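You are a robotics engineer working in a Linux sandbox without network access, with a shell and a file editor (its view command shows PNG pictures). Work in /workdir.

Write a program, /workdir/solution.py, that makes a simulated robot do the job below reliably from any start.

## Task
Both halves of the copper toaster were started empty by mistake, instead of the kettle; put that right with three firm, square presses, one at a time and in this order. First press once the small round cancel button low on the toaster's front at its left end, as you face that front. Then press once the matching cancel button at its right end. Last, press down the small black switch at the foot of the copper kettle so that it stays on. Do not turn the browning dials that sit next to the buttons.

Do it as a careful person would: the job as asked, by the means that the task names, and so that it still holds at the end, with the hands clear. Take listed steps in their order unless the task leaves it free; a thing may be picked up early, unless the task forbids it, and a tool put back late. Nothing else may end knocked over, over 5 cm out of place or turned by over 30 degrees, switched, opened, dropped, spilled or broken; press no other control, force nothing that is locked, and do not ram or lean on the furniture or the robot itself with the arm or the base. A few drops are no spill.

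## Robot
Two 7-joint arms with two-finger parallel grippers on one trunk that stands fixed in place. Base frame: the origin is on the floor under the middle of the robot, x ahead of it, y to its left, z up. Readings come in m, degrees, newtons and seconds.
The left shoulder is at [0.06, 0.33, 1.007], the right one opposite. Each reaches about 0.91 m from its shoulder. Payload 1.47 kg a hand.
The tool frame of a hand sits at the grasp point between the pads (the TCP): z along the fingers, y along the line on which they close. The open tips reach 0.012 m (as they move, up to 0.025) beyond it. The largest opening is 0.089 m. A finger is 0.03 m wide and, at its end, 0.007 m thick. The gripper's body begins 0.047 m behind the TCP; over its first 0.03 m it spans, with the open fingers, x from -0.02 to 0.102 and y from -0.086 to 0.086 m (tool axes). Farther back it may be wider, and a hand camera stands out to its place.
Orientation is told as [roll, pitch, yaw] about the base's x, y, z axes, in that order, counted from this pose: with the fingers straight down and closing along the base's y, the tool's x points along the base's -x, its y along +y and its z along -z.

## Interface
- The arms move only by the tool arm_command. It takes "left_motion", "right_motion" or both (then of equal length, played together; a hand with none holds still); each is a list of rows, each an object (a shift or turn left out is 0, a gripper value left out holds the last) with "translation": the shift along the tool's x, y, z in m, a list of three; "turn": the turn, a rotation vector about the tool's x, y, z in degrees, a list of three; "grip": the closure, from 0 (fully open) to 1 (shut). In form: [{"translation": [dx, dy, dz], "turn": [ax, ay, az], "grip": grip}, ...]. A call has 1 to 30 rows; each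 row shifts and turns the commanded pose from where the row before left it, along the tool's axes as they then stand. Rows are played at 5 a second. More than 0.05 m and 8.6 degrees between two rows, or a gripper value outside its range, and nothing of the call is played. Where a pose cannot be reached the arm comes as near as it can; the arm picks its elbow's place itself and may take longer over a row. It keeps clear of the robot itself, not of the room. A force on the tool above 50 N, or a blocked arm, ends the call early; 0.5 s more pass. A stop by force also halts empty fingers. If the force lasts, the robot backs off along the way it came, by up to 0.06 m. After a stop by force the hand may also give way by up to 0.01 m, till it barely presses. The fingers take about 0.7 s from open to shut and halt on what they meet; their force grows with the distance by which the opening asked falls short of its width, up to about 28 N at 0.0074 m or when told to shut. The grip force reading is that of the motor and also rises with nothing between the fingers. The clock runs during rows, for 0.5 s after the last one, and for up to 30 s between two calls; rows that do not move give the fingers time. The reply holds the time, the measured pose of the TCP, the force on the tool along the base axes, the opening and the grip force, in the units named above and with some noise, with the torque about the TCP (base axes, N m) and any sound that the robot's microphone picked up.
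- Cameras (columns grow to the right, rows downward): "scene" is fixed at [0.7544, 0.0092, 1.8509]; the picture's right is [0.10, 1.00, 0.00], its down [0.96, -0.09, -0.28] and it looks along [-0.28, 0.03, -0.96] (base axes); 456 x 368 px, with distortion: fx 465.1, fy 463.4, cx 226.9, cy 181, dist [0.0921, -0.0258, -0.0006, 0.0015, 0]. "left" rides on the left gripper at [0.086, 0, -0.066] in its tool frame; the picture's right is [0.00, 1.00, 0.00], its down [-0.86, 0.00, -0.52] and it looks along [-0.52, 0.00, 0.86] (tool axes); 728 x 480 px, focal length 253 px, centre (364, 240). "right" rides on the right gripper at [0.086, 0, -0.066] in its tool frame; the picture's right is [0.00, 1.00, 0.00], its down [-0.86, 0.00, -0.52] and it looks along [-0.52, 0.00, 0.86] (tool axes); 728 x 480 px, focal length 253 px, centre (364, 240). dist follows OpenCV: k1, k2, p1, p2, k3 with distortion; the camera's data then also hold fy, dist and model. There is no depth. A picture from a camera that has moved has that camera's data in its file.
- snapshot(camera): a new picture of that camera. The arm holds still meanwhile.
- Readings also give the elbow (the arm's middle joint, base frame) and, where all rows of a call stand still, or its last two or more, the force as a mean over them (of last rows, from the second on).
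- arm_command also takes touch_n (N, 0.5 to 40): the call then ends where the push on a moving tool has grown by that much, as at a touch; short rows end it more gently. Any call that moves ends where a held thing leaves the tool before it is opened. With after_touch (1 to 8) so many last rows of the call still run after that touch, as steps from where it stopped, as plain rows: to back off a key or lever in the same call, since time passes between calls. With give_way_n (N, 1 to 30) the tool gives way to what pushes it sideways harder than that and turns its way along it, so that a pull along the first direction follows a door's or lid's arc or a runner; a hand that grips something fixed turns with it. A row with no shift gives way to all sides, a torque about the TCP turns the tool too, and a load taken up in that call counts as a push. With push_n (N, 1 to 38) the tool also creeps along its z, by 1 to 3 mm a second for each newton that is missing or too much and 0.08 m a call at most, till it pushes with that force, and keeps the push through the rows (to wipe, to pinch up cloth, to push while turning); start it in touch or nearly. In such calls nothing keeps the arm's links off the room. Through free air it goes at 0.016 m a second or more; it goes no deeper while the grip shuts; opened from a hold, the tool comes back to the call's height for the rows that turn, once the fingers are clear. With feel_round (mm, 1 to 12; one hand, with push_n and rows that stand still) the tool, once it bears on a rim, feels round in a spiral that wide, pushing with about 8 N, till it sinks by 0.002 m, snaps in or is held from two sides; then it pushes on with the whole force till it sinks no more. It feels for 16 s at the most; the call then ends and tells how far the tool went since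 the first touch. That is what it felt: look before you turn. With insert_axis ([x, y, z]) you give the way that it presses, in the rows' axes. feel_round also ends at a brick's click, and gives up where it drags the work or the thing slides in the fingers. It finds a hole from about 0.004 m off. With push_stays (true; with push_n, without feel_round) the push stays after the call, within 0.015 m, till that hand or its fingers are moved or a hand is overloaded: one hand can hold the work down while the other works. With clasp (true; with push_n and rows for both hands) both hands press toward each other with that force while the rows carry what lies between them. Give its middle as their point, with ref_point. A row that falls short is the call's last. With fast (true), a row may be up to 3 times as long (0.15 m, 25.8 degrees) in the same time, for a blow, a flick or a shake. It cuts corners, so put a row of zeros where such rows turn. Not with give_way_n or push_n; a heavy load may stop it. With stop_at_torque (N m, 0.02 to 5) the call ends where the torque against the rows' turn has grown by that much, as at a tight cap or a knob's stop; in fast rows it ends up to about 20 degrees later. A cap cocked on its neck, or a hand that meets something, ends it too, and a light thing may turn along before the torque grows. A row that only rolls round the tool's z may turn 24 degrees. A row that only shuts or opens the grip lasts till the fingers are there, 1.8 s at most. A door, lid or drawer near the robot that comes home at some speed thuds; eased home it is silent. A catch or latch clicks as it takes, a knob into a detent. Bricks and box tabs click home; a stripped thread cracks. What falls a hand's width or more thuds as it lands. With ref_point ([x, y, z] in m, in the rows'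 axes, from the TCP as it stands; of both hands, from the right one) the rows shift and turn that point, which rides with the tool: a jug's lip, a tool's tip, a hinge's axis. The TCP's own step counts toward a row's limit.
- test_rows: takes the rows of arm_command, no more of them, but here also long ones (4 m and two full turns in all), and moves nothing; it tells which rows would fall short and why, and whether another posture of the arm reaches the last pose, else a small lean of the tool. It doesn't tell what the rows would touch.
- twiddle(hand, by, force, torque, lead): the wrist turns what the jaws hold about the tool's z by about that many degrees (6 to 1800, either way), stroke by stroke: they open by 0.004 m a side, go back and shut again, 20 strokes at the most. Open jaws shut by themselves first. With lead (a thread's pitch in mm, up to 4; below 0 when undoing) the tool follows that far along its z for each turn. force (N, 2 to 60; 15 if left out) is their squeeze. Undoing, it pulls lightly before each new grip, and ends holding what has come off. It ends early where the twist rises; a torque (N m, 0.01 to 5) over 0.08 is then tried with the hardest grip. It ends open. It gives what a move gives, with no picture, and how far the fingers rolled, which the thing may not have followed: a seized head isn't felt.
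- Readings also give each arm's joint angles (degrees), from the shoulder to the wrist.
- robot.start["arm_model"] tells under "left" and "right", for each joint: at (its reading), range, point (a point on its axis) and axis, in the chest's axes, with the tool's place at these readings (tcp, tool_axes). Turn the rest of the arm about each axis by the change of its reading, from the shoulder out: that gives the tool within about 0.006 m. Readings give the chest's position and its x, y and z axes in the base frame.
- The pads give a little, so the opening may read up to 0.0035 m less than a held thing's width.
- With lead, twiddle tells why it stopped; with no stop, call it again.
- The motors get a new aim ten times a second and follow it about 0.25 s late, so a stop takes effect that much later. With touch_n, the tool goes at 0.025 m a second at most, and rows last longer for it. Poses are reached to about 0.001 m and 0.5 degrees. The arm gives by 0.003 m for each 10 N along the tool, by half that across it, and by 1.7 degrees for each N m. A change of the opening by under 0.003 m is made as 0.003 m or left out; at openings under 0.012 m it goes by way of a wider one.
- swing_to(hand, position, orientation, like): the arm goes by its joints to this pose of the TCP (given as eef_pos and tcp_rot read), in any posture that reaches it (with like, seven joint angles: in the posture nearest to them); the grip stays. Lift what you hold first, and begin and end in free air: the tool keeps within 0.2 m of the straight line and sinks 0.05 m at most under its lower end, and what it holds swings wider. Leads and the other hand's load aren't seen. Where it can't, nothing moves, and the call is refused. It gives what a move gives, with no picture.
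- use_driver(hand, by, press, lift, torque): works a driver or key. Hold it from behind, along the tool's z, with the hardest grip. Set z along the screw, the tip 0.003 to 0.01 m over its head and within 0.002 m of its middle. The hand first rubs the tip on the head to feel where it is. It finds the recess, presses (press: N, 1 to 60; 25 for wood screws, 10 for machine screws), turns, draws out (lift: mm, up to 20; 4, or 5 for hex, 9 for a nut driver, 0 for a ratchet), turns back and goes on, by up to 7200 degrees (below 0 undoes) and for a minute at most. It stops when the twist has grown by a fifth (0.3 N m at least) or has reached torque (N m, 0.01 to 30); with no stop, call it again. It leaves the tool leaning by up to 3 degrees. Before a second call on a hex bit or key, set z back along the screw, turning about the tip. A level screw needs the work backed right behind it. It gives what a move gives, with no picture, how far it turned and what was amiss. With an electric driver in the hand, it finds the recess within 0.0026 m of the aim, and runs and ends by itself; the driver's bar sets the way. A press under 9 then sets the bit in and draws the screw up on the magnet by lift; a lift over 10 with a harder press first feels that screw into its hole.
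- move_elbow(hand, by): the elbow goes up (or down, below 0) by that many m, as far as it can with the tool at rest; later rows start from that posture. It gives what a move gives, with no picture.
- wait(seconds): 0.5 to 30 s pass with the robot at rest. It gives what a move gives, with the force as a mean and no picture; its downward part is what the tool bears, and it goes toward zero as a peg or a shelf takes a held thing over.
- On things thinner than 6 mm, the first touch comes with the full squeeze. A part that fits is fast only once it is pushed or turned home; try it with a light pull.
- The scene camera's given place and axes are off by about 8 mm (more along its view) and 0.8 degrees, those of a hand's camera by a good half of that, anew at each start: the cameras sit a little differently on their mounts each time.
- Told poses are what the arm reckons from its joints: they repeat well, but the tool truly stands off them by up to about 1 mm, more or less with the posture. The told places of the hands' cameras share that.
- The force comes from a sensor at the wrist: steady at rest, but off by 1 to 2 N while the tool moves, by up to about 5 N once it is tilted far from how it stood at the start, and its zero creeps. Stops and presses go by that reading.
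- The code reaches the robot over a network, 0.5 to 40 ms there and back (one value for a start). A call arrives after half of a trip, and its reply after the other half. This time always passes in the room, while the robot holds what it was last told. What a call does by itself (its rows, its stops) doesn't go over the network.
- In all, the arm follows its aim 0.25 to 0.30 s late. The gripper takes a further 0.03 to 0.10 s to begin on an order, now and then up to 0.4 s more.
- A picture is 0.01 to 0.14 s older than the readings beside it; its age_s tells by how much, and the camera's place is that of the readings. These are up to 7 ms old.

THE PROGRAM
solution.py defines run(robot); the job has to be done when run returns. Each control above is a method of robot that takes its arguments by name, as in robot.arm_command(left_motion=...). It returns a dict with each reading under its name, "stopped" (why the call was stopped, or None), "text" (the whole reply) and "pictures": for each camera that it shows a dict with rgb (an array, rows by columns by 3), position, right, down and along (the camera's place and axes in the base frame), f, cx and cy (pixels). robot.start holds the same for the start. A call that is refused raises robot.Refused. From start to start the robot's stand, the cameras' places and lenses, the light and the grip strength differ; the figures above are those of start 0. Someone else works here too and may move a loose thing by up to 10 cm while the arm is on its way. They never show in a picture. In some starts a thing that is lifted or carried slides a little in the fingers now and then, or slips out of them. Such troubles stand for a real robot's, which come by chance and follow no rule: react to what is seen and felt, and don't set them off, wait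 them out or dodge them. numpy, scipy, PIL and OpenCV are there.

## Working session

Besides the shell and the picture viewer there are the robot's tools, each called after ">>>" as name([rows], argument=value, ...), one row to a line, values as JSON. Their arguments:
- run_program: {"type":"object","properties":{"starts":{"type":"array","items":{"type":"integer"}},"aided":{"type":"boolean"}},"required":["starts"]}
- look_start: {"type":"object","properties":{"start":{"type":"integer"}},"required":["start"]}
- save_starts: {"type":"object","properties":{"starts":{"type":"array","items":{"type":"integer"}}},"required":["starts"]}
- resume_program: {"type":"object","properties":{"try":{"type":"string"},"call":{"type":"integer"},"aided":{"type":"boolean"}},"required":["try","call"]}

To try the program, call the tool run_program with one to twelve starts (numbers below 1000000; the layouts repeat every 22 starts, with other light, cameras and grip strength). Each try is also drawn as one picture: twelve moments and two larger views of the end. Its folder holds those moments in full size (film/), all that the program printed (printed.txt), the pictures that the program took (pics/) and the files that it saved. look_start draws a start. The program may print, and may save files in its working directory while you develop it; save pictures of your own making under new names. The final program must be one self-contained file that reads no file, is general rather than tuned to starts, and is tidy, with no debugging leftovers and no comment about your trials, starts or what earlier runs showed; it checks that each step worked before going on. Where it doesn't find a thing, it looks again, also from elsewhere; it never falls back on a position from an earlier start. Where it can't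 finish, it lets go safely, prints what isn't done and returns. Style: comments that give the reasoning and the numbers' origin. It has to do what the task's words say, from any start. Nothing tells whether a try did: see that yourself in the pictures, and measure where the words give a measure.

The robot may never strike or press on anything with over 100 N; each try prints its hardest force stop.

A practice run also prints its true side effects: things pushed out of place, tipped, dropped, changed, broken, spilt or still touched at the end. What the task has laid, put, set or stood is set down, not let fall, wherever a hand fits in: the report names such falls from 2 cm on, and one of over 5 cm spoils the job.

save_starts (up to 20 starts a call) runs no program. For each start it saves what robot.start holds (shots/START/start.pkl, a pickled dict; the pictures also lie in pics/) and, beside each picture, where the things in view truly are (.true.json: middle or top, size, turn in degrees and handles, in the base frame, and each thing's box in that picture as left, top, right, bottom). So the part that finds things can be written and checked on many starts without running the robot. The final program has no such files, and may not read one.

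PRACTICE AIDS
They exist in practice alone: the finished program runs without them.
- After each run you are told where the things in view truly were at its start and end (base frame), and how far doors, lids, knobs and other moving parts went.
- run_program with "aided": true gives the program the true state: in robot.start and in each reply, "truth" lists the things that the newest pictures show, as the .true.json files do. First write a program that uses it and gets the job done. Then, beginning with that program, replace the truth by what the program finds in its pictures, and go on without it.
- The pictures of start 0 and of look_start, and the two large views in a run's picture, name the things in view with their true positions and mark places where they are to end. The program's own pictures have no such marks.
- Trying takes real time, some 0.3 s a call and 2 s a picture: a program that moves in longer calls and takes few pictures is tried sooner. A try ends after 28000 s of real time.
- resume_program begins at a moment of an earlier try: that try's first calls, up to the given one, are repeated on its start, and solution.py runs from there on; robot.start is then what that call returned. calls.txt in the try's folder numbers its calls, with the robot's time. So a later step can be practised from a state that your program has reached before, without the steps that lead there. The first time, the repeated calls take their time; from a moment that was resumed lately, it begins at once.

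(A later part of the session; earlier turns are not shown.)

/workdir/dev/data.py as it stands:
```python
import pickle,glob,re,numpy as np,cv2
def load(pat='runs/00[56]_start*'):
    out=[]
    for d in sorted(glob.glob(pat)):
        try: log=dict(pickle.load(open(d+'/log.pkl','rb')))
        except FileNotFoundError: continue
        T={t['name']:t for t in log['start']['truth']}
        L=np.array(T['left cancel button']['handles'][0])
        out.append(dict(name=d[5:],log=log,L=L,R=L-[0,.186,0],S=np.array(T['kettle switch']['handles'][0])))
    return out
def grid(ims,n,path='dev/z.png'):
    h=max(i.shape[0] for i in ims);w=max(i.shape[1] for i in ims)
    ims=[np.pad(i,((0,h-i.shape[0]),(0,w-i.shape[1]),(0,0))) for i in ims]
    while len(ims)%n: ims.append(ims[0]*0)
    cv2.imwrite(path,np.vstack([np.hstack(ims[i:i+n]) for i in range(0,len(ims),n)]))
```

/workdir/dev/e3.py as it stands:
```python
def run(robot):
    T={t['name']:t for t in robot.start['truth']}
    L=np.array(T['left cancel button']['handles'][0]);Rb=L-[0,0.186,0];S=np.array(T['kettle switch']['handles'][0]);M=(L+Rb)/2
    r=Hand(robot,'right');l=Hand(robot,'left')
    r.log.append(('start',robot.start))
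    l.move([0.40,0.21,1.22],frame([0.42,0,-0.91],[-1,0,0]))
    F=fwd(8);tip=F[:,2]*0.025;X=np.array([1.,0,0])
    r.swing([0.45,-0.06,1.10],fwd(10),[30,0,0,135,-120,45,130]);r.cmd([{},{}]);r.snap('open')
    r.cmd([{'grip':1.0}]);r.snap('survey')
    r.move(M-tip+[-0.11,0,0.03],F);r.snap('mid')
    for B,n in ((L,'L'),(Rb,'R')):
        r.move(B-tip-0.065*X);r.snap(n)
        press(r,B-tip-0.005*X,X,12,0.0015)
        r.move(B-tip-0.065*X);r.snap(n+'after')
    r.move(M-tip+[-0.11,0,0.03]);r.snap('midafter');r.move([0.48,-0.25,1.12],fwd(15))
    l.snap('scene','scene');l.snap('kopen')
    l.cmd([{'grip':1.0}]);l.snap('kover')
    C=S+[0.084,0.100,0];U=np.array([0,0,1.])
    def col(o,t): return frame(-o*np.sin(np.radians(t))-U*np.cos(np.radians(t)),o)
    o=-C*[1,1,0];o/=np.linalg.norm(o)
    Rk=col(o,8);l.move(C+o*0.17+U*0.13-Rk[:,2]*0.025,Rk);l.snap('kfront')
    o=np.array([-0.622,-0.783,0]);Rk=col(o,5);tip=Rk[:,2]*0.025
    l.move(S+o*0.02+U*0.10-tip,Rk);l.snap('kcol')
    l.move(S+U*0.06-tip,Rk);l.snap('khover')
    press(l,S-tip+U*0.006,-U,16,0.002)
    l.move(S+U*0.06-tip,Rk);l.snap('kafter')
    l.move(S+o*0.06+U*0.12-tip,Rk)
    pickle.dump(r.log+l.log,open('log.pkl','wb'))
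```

View /workdir/dev/z.png

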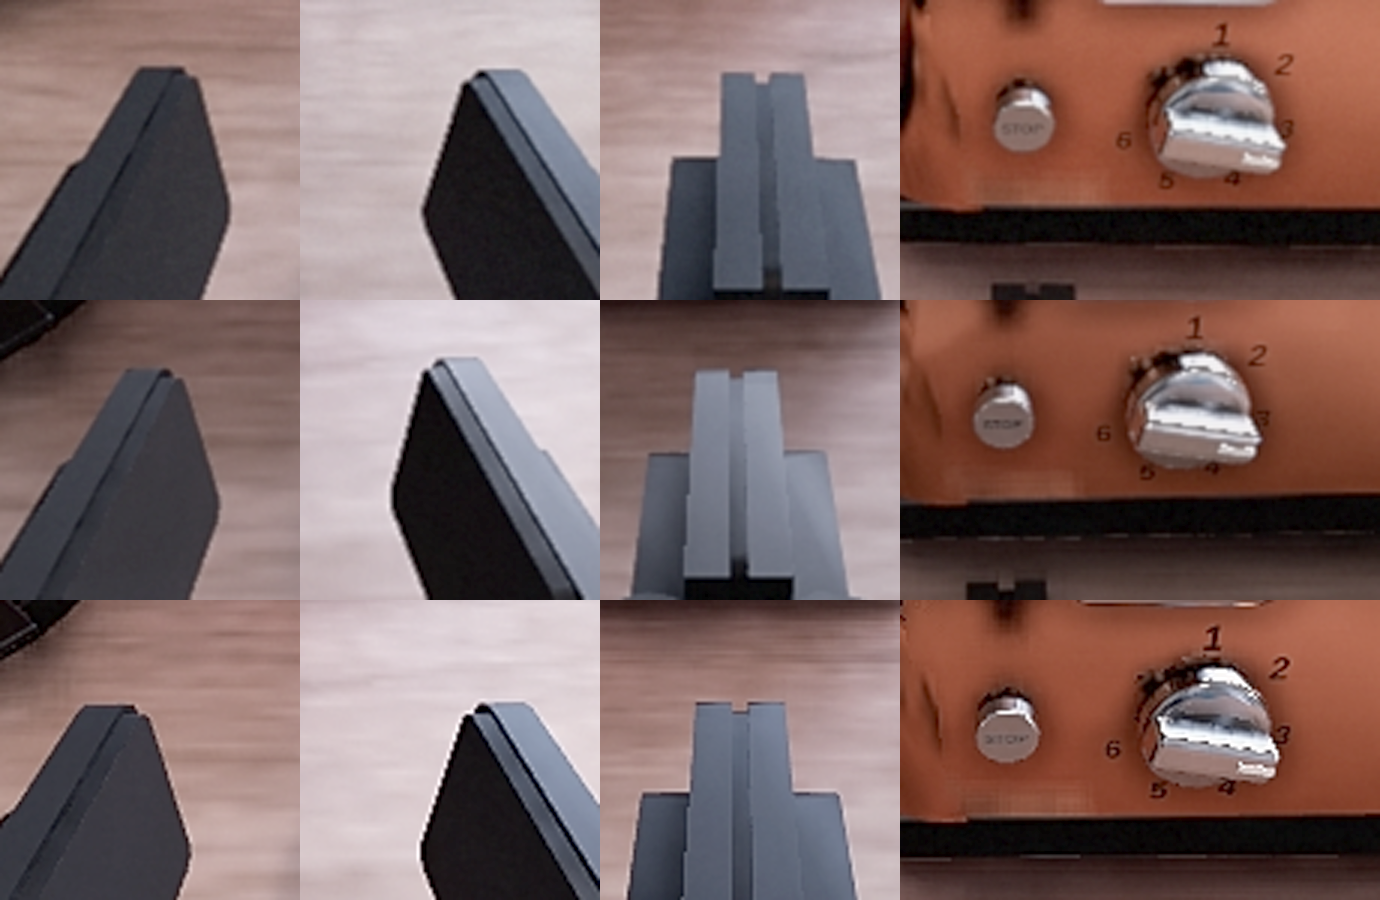

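```bash
cd /workdir; cat > dev/vis.py <<'E'
import itertools

import cv2
import numpy as np
from scipy import ndimage
from scipy.spatial.transform import Rotation

UP = np.array([0.0, 0.0, 1.0])
TIP_OPEN, TIP_SHUT = 0.012, 0.025
FINGER_WIDTH, FINGER_END = 0.030, 0.007
HALF_OPENING = 0.0445
BUTTON_SPACING, DIAL_SPACING = 0.186, 0.100
BUTTON_RADIUS = 0.0068
BUTTON_PROUD = 0.006
BUTTON_HEIGHT = 0.050

def unit(v):
    v = np.asarray(v, float)
    return v / np.linalg.norm(v, axis=-1, keepdims=True)

def tool_axes(rpy):
    return Rotation.from_euler("xyz", rpy, degrees=True).as_matrix() @ np.diag([-1.0, 1.0, -1.0])

class View:
    def __init__(self, picture, mount_error=np.zeros(3)):
        self.axes = np.array([picture["right"], picture["down"], picture["along"]], float)
        self.eye = np.asarray(picture["position"]) + mount_error @ self.axes
        self.focal = np.array([picture["f"], picture.get("fy", picture["f"])])
        self.centre = np.array([picture["cx"], picture["cy"]])
        self.k1, self.k2 = picture.get("dist", (0.0, 0.0))[:2]
        self.rgb = cv2.GaussianBlur(picture["rgb"].astype(np.float32), (0, 0), 0.7)
        logs = np.log(self.rgb + 12.0)
        self.light = logs[..., 0]
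        self.copper = logs[..., 0] - logs[..., 1:].mean(-1)

    def pixel(self, points):
        local = (points - self.eye) @ self.axes.T
        flat = local[..., :2] / np.maximum(local[..., 2:], 1e-3)
        if self.k1:
            r2 = np.minimum((flat ** 2).sum(-1, keepdims=True), 1.0)
            flat = flat * (1 + self.k1 * r2 + self.k2 * r2 ** 2)
        return flat * self.focal + self.centre

    def ray(self, pixels):
        flat = (pixels - self.centre) / self.focal
        return np.concatenate([flat, np.ones_like(flat[..., :1])], -1) @ self.axes

    def read(self, image, points):
        return read_pixels(image, self.pixel(points))

def read_pixels(image, pixels):
    return ndimage.map_coordinates(image, [pixels[..., 1], pixels[..., 0]], order=1, cval=np.nan)

def edge_steps(view, image, outline, shifts, reach=1.5):
    points, along, outward = outline
    here = view.pixel(points)
    across = unit(view.pixel(points + 1e-4 * along) - here)[:, ::-1] * [1, -1]
    across *= np.sign(((view.pixel(points + 1e-4 * outward) - here) * across).sum(-1, keepdims=True))
    pixels = view.pixel(points + shifts[:, None])
    return np.nan_to_num(read_pixels(image, pixels + reach * across) - read_pixels(image, pixels - reach * across))

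def line(a, b, outward, count=6):
    points = np.linspace(a, b, 2 * count + 1)[1::2]
    return np.array([points, np.tile(unit(np.subtract(b, a)), (count, 1)), np.tile(outward, (count, 1))])

def arc(centre, radius, u, v, angles):
    c, s = np.cos(angles)[:, None], np.sin(angles)[:, None]
    return np.array([centre + radius * (c * u + s * v), c * v - s * u, c * u + s * v])

def best_shift(score, directions, span, step):
    best = np.zeros(3)
    while step > 1e-4:
        ticks = np.arange(-span, span + step / 2, step)
        shifts = best + np.array(list(itertools.product(ticks, repeat=len(directions)))) @ np.array(directions)
        scores = score(shifts)
        best = shifts[scores.argmax()]
        span, step = 1.5 * step, step / 2
    return best, scores.max()

def finger_outline(is_open):
    top, inner, end = FINGER_WIDTH / 2, HALF_OPENING * is_open, TIP_OPEN if is_open else TIP_SHUT
    outer = inner + FINGER_END
    edges = [line([top, inner + 0.002, end], [top, outer, end], [0, 0, 1]),
             line([top, outer, end], [top, outer, end - 0.016], [0, 1, 0])]
    if is_open:
        edges += [line([0.012, inner, end - 0.001], [-0.010, inner, end - 0.001], [0, 0, 1]),
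                  line([-0.014, inner, end - 0.004], [-0.014, inner, end - 0.016], [0, -1, 0])]
    one = np.concatenate(edges, 1)
    return np.concatenate([one, one * [1, -1, 1]], 1)

def find_mount_error(shots):
    """shots: (picture, tcp, axes, open)"""
    cases = []
    for picture, tcp, axes, is_open in shots:
        outline = finger_outline(is_open) @ axes.T
        outline[0] += tcp
        cases.append((View(picture), outline))
    def score(shifts):
        return np.mean([np.tanh(edge_steps(view, view.light, outline, shifts @ view.axes) / 0.6).mean(-1) for view, outline in cases], 0)
    shift, quality = best_shift(score, np.eye(3), 0.018, 0.0012)
    return -shift, quality

def row_pose(view, left_ray, right_ray):
    """level row: returns left, right"""
    a, b = left_ray / -left_ray[..., 2:], right_ray / -right_ray[..., 2:]
    drop = BUTTON_SPACING / np.linalg.norm(a - b, axis=-1, keepdims=True)
    return view.eye + drop * a, view.eye + drop * b

def fit_button(view, guess, inward, span):
    side = np.cross(UP, inward)
    outline = arc(guess, BUTTON_RADIUS, -UP, side, np.radians(np.linspace(-105, 105, 22)))
    def score(shifts):
        return np.tanh(edge_steps(view, view.copper, outline, shifts) / 0.5).mean(-1)
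    shift, quality = best_shift(score, [side, UP], span, 0.0006)
    return guess + shift, quality
E
cat > dev/t1.py <<'E'
import sys;sys.path.insert(0,'dev')
from data import *
from vis import *
import vis,time
from scipy.optimize import least_squares
np.set_printoptions(precision=1,suppress=True,linewidth=160)
def shot(r,h): return (r['pictures'][h],np.array(r[h+'_eef_pos']),tool_axes(r[h+'_tcp_rot']),r[h+'_opening']>0.05)
X=np.array([1.,0,0])
for d in load():
    g=d['log'];t=time.time()
    m,q=find_mount_error([shot(g['start'],'right'),shot(g['survey'],'right')]);t=time.time()-t
    m2,q2=find_mount_error([shot(g['open'],'right'),shot(g['mid'],'right')])
    out=[]
    for tag in ('survey','mid','L','R'):
        v=View(g[tag]['pictures']['right'],m2)
        f=[fit_button(v,d[k],X,0.008) for k in 'LR']
        a,b=row_pose(v,f[0][0]-v.eye,f[1][0]-v.eye)
        out.append(f"{tag} {(a-d['L'])*1e3}{(b-d['R'])*1e3} q{f[0][1]:.2f} {f[1][1]:.2f}")
    print(d['name'],m*1e3,round(q,2),m2*1e3,round(q2,2),round(t,1));print('    ',' | '.join(out))
E
python3 dev/t1.py
```

```text
Traceback (most recent call last):
  File "/workdir/dev/t1.py", line 11, in <module>
    m,q=find_mount_error([shot(g['start'],'right'),shot(g['survey'],'right')]);t=time.time()-t
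                                                   ~~~~^^^^^^^^^^^^^^^^^^^^^
  File "/workdir/dev/t1.py", line 7, in shot
    def shot(r,h): return (r['pictures'][h],np.array(r[h+'_eef_pos']),tool_axes(r[h+'_tcp_rot']),r[h+'_opening']>0.05)
                                                     ~^^^^^^^^^^^^^^
KeyError: 'right_eef_pos'
```

```bash
cd /workdir; python3 -c "
import pickle;g=dict(pickle.load(open('runs/005_start1/log.pkl','rb')));print(g['mid'].keys(),g['mid']['text'])
print({k:v for k,v in g['mid']['pictures']['right'].items() if k!='rgb'})
import numpy as np,sys;sys.path.insert(0,'dev');from vis import *
for s in (0,1,4,20):
  r=pickle.load(open(f'shots/{s}/start.pkl','rb'))
  for h in ('left','right'):
    p=r['pictures'][h];A=tool_axes(r[h+'_tcp_rot']);print(((p['position']-r[h+'_eef_pos'])@A).round(4),(p['along']@A).round(4),(p['right']@A).round(4))
"
```

```text
dict_keys(['stopped', 'text', 'taken', 'truth', 'pictures']) taken
{'position': array([0.5188, 0.0148, 1.0934]), 'right': array([-1.0e-04, -1.0e+00, -4.7e-03]), 'down': array([-0.6317,  0.0037, -0.7752]), 'along': array([ 0.7752,  0.0029, -0.6317]), 'f': 253.0, 'cx': 364.0, 'cy': 240.0, 'age_s': 0.042}
[ 0.0863  0.0005 -0.0663] [-0.5163  0.0019  0.8564] [ 0.001   1.     -0.0017]
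[ 0.0863  0.0007 -0.0657] [-5.164e-01  4.000e-04  8.563e-01] [ 3.e-04  1.e+00 -4.e-04]
[ 0.087  -0.0004 -0.0663] [-0.5174  0.0019  0.8558] [ 7.0e-04  1.0e+00 -1.8e-03]
[ 0.0872 -0.0001 -0.0663] [-0.5166  0.0018  0.8562] [ 8.0e-04  1.0e+00 -1.7e-03]
[ 0.0863 -0.0005 -0.0663] [-5.155e-01 -2.000e-04  8.569e-01] [-7.e-04  1.e+00 -3.e-04]
[ 0.0868 -0.0003 -0.0661] [-5.158e-01 -7.000e-04  8.568e-01] [-4.e-04  1.e+00  6.e-04]
[ 0.0866  0.0008 -0.0662] [-5.165e-01 -6.000e-04  8.562e-01] [2.e-04 1.e+00 7.e-04]
[ 0.086   0.0005 -0.0662] [-0.5175  0.      0.8557] [8.e-04 1.e+00 5.e-04]
```

```bash
cd /workdir; cat >> dev/data.py <<'E'
def shot(g,tag,h):
    from vis import tool_axes
    s=g['start'];p0=s['pictures'][h];A0=tool_axes(s[h+'_tcp_rot']);p=g[tag]['pictures'][h]
    C=lambda p:np.array([p['right'],p['down'],p['along']]).T
    Q=C(p)@C(p0).T
    return p,p['position']+Q@(np.array(s[h+'_eef_pos'])-p0['position']),Q@A0,tag in('start','open','kopen')
E
sed -i '/^def shot/d; s/shot(g\[\('"'"'[a-z]*'"'"'\)\],/shot(g,\1,/g' dev/t1.py; python3 dev/t1.py
```

```text
005_start0 [-4.8  3.6  0.8] 0.7 [-5.2  3.8  1.4] 0.68 1.2
     survey [ 4.8 -0.   0.5][ 4.6 -0.   0.5] q0.81 0.74 | mid [2.4 0.9 0.8][1.7 0.9 0.8] q0.81 0.76 | L [1.8 1.2 0.6][0.6 1.2 0.6] q0.82 0.72 | R [ 3.5  1.4 -0.2][ 3.   1.4 -0.2] q0.74 0.76
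005_start1 [20.1 15.8  4.1] 0.37 [ 3.3 -3.7  0.3] 0.56 0.7
     survey [ 0.6  2.6 -5. ][-0.2  2.6 -5. ] q0.74 0.77 | mid [ 0.5  1.4 -3.7][ 2.   1.4 -3.7] q0.79 0.75 | L [ 1.2  1.2 -2.7][ 2.5  1.2 -2.7] q0.82 0.70 | R [ 1.2  1.1 -3.6][ 2.   1.1 -3.6] q0.57 0.74
006_start10 [ 0.  -5.4  0.9] 0.72 [ 0.  -5.1  1.2] 0.72 0.8
     survey [1.4 0.4 0.1][2.  0.4 0.1] q0.80 0.80 | mid [ 0.6  0.4 -0.2][ 2.3  0.4 -0.2] q0.81 0.82 | L [0.  0.9 1.1][1.5 0.9 1.1] q0.82 0.78 | R [ 1.4  1.  -1. ][ 2.8  1.  -1. ] q0.58 0.82
006_start2 [-0.9  4.7 -3.1] 0.32 [-1.3  3.8 -2.2] 0.4 0.4
     survey [1.2 0.1 1.3][6.5 0.2 1.3] q0.83 0.79 | mid [-1.   0.2  0.8][4.8 0.3 0.8] q0.86 0.78 | L [-3.8  1.6  3.8][2.6 1.7 3.8] q0.86 0.73 | R [ 0.3  1.2 -3.1][ 6.8  1.3 -3.1] q0.74 0.78
006_start3 [-1.  -2.1 -0.9] 0.4 [-1.9 -1.8  1.5] 0.63 0.5
     survey [ 3.9 -0.6  2.4][-1.5 -0.5  2.4] q0.83 0.78 | mid [ 3.8 -0.5  0.1][-1.7 -0.4  0.1] q0.85 0.82 | L [ 5.1 -1.5 -3. ][-0.3 -1.4 -3. ] q0.87 0.76 | R [ 2.5 -1.4  2.5][-3.  -1.3  2.5] q0.80 0.83
006_start4 [-2.2 -1.3  1.8] 0.59 [-2.4 -1.2  2.1] 0.65 0.4
     survey [-0.5  0.3 -2.2][ 1.9  0.3 -2.2] q0.81 0.73 | mid [-0.7 -0.5 -1.5][ 2.1 -0.5 -1.5] q0.82 0.76 | L [-0.6 -0.  -0.2][ 2.  -0.  -0.2] q0.82 0.73 | R [ 0.2 -0.4 -2.3][ 2.6 -0.4 -2.3] q0.56 0.76
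006_start5 [-1.8  0.6  9. ] 0.61 [-1.9  0.8  9.2] 0.67 0.4
     survey [ 2.3  2.  -0.7][ 2.7  2.  -0.7] q0.84 0.77 | mid [ 0.6  1.2 -0.6][ 2.   1.2 -0.6] q0.83 0.80 | L [ 0.9  1.6 -0.2][ 1.6  1.6 -0.2] q0.86 0.77 | R [ 1.7  2.1 -1.5][ 2.8  2.1 -1.5] q0.53 0.78
006_start6 [ 5.3 -4.5 -0.3] 0.7 [ 5.3 -4.5 -0.3] 0.73 0.5
     survey [-1.1  3.8 -1. ][ 4.6  3.8 -1. ] q0.81 0.75 | mid [-0.6  1.7 -0.6][ 3.6  1.8 -0.6] q0.79 0.78 | L [-1.   1.6  0.9][3.5 1.6 0.9] q0.81 0.74 | R [-1.1  1.4 -2.1][ 3.   1.5 -2.1] q0.56 0.77
006_start7 [ 0.5 -2.7 13.4] 0.4 [ 0.6 -2.5 14. ] 0.52 0.4
     survey [ 2.7 -1.1 -1.8][ 4.7 -1.1 -1.8] q0.81 0.73 | mid [ 0.4 -1.5 -0.2][ 3.  -1.5 -0.2] q0.81 0.76 | L [ 0.  -1.1  1.4][ 2.2 -1.1  1.4] q0.83 0.69 | R [ 1.3 -0.8 -1.5][ 4.1 -0.8 -1.5] q0.69 0.77
006_start9 [ 4.2 -5.1  5. ] 0.53 [ 3.8 -5.1  4.7] 0.53 0.7
     survey [2.3 1.8 0.3][2.3 1.8 0.3] q0.91 0.78 | mid [1.6 2.  0.8][1.4 2.  0.8] q0.87 0.80 | L [1.5 2.  0.5][1.1 2.  0.5] q0.89 0.77 | R [2.2 2.3 0.8][1.6 2.3 0.8] q0.56 0.80
```

```bash
cd /workdir; python3 - <<'E'
s=open('dev/vis.py').read()
s=s.replace('''    def __init__(self, picture, mount_error=np.zeros(3)):
        self.axes = np.array([picture["right"], picture["down"], picture["along"]], float)
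        self.eye = np.asarray(picture["position"]) + mount_error @ self.axes
''','''    def __init__(self, picture, mount=(np.zeros(3), 0.0)):
        offset, roll = mount
        told = np.array([picture["right"], picture["down"], picture["along"]], float)
        self.axes = Rotation.from_rotvec(roll * told[2]).apply(told)
        self.eye = np.asarray(picture["position"]) + offset @ self.axes
''')
a=s.index('def find_mount_error');b=s.index('def row_pose')
s=s[:a]+'''def find_mount_error(shots):
    """shots: (picture, tcp, axes, open)"""
    cases = []
    for picture, tcp, axes, is_open in shots:
        view = View(picture)
        outline = finger_outline(is_open) @ axes.T
        outline[0] += tcp - view.eye
        cases.append((view, view.light + 2 * view.copper, outline))

    def fit(roll, about, span, step):
        def score(shifts):
            steps = []
            for view, image, outline in cases:
                rolled = outline @ Rotation.from_rotvec(roll * view.axes[2]).as_matrix()
                rolled[0] += view.eye + about @ view.axes
                steps.append(edge_steps(view, image, rolled, shifts @ view.axes))
            return np.tanh(np.concatenate(steps, 1) / SOFT).mean(-1)
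        shift, quality = best_shift(score, np.eye(3), span, step)
        return quality, roll, about + shift

    _, _, rough = fit(0.0, np.zeros(3), 0.018, 0.0012)
    quality, roll, shift = max((fit(roll, rough, 0.0016, 0.0004) for roll in np.radians(np.arange(-1.5, 1.55, 0.1))), key=lambda f: f[0])
    return (-shift, roll), quality
SOFT=1.5
'''+s[b:]
open('dev/vis.py','w').write(s)
E
cat > dev/t1.py <<'E'
import sys;sys.path.insert(0,'dev')
from data import *
from vis import *
import vis,time
np.set_printoptions(precision=1,suppress=True,linewidth=160)
X=np.array([1.,0,0]);E=[]
f=lambda m,q:f"{m[0]*1e3}{np.degrees(m[1]):+.1f} q{q:.2f}"
for d in load():
    g=d['log'];t=time.time();o=[]
    for h,tags in (('right',['start']),('right',['open','survey']),('left',['start']),('left',['kopen','kcol']),('right',['start','open','survey'])):
        m,q=find_mount_error([shot(g,t,h) for t in tags]);o.append(f(m,q))
    e=[]
    for tag in ('mid','L','R'):
        v=View(g[tag]['pictures']['right'],m)
        ff=[fit_button(v,d[k],X,0.008) for k in 'LR']
        a,b=row_pose(v,ff[0][0]-v.eye,ff[1][0]-v.eye);e.append(np.r_[a-d['L'],b-d['R']]*1e3)
    E.append(e);print(d['name'],' | '.join(o),round(time.time()-t,1))
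E=np.array(E);print(E.mean(0),E.std(0),np.abs(E).max(0),sep='\n')
E
python3 dev/t1.py
```

```text
005_start0 [-5.1  3.8  1.1]-0.3 q0.77 | [-5.3  3.8  1.4]-0.3 q0.58 | [ 0.6 -2.5 -5.7]+0.0 q0.56 | [ 1.1 -2.8 -6.5]+0.2 q0.58 | [-5.1  3.8  1.2]-0.2 q0.65 6.9
005_start1 [ 4.  -3.4 -0.3]+0.2 q0.63 | [ 3.7 -3.  -0. ]+0.2 q0.40 | [-1.8 -1.2  7.8]-0.2 q0.62 | [-2.4 -1.5  8.2]-0.5 q0.52 | [ 3.8 -3.3 -0.1]+0.2 q0.48 8.6
006_start10 [ 0.4 -5.1  1.1]+0.2 q0.74 | [ 0.4 -5.1  1.2]+0.3 q0.55 | [-1.5 -3.6  5.9]+0.3 q0.57 | [-1.7 -3.7  5.6]+0.1 q0.51 | [ 0.4 -5.1  1.2]+0.3 q0.63 8.2
006_start2 [-0.6  3.7 -2.6]+0.7 q0.78 | [-0.5  4.  -2.5]+1.0 q0.48 | [ 0.2 -0.1 -1.1]+0.3 q0.66 | [-0.6 -0.4 -0.4]-0.1 q0.53 | [-0.6  3.8 -2.5]+0.8 q0.59 9.2
006_start3 [-2.  -2.1  0. ]-0.9 q0.64 | [-2.7 -1.7  1.6]-0.9 q0.53 | [-0.8 -1.5  0.6]-0.3 q0.65 | [-0.6 -1.8  0.6]+0.0 q0.57 | [-2.7 -1.7  1.7]-0.8 q0.57 8.0
006_start4 [-1.7 -1.   2. ]+0.4 q0.67 | [-1.6 -1.2  2.1]+0.6 q0.52 | [ 1.  -0.7  1.8]-0.9 q0.60 | [ 1.  -1.   1.9]-0.8 q0.54 | [-1.7 -1.2  2. ]+0.5 q0.58 9.8
006_start5 [-1.4  0.8  9.2]+0.2 q0.74 | [-1.6  0.6  8.9]+0.2 q0.57 | [ 2.9 -2.4  6.5]+0.2 q0.64 | [ 3.  -2.7  6.6]+0.3 q0.54 | [-1.6  0.8  9. ]+0.2 q0.64 7.5
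006_start6 [ 6.  -4.2  0.2]+0.7 q0.75 | [ 5.9 -4.3  0.2]+0.6 q0.62 | [ 1.1 -1.2 -5.4]+0.2 q0.62 | [ 0.9 -1.3 -5.2]+0.0 q0.61 | [ 6.  -4.3  0.2]+0.7 q0.67 7.3
006_start7 [ 1.  -2.5 13.4]+0.3 q0.57 | [ 1.  -2.3 14. ]+0.3 q0.46 | [ 2.1 -2.4  8.4]+0.0 q0.61 | [ 2.  -2.7  8.6]+0.0 q0.50 | [ 1.  -2.5 13.6]+0.3 q0.49 7.5
006_start9 [ 4.  -4.8  4.8]-0.2 q0.65 | [ 4.  -4.8  5. ]-0.2 q0.53 | [ 1.2  0.6 -1.3]+0.0 q0.60 | [ 1.2  0.3 -1.5]-0.1 q0.53 | [ 4.  -4.8  5. ]-0.2 q0.58 7.0
[[ 1.1  0.3 -0.5  1.5  0.3 -0.5]
 [ 1.2  0.3 -0.3  1.3  0.3 -0.3]
 [ 1.6  0.4 -0.7  1.7  0.4 -0.7]]
[[0.4 1.  1.3 0.7 1.  1.3]
 [0.7 1.  1.5 0.4 1.  1.5]
 [0.7 1.1 0.9 1.2 1.1 0.9]]
[[1.5 1.7 3.8 2.3 1.7 3.8]
 [2.1 1.6 3.5 2.3 1.6 3.5]
 [2.8 2.2 3.1 3.5 2.2 3.1]]
```

```bash
cd /workdir; cat > dev/t2.py <<'E'
import sys;sys.path.insert(0,'dev')
from data import *
from vis import *
import vis
np.set_printoptions(precision=4,suppress=True,linewidth=160)
D=load();M={}
for d in D:
    g=d['log'];M[d['name']]={h:find_mount_error([shot(g,'start',h),shot(g,t,h)])[0] for h,t in (('left','kcol'),('right','survey'))}
pickle.dump(M,open('dev/mounts.pkl','wb'))
def rect(v,o,a,b,ra,rb,res,tick=0.01):
    A,B=np.meshgrid(np.arange(*ra,res),np.arange(*rb,res));P=o+A[...,None]*a+B[...,None]*b
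    im=np.dstack([np.nan_to_num(v.read(v.rgb[...,c],P)) for c in (2,1,0)]);im=(255*(im/255)**0.6).astype(np.uint8)
    im[(np.abs((A+tick/2)%tick-tick/2)<res*.51)&(np.abs((B+tick/2)%tick-tick/2)<res*.51)]=(0,255,0)
    cv2.circle(im,(int(-ra[0]/res),int(-rb[0]/res)),3,(0,0,255),1);return im
d=D[2];g=d['log'];m=M[d['name']];ims=[]
for tag in ('mid','midafter'):
    ims.append(rect(View(g[tag]['pictures']['right'],m['right']),(d['L']+d['R'])/2+[0.006,0,0],np.array([0,-1.,0]),-UP,(-.14,.14),(-.12,.07),0.0005))
o=np.array([-0.622,-0.783,0]);t=np.cross(UP,o)
for tag,h in (('kcol','left'),('L','right'),('kfront','left'),('kafter','left')):
    ims.append(rect(View(g[tag]['pictures'][h],m[h]),d['S'],t,o,(-.14,.14),(-.12,.07),0.0005))
grid(ims,3)
# base circle radius / height
for z in (0.905,0.910,0.915,0.920,0.925):
    out=[]
    for tag,h in (('kover','left'),('kfront','left'),('kcol','left'),('survey','right'),('mid','right'),('L','right')):
        rs=[]
        for d in D:
            v=View(d['log'][tag]['pictures'][h],M[d['name']][h]);C=d['S']+[0.084,0.100,0];C[2]=z
            u=unit((v.eye-C)*[1,1,0]);R=np.arange(0.08,0.13,0.0005)
            sc=[np.tanh(edge_steps(v,v.light,arc(C,r,u,np.cross(UP,u),np.radians(np.linspace(-35,35,30))),np.zeros((1,3)))).mean() for r in R]
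            rs.append(R[np.argmax(sc)])
        out.append(np.median(rs))
    print(z,np.array(out))
E
python3 dev/t2.py
```

```text
0.905 [0.0968 0.099  0.0993 0.092  0.0933 0.0965]
0.91 [0.1018 0.102  0.102  0.098  0.0993 0.1005]
0.915 [0.1065 0.105  0.1048 0.104  0.105  0.104 ]
0.92 [0.111  0.108  0.1075 0.1093 0.111  0.1078]
0.925 [0.1153 0.111  0.11   0.1153 0.117  0.1118]
```

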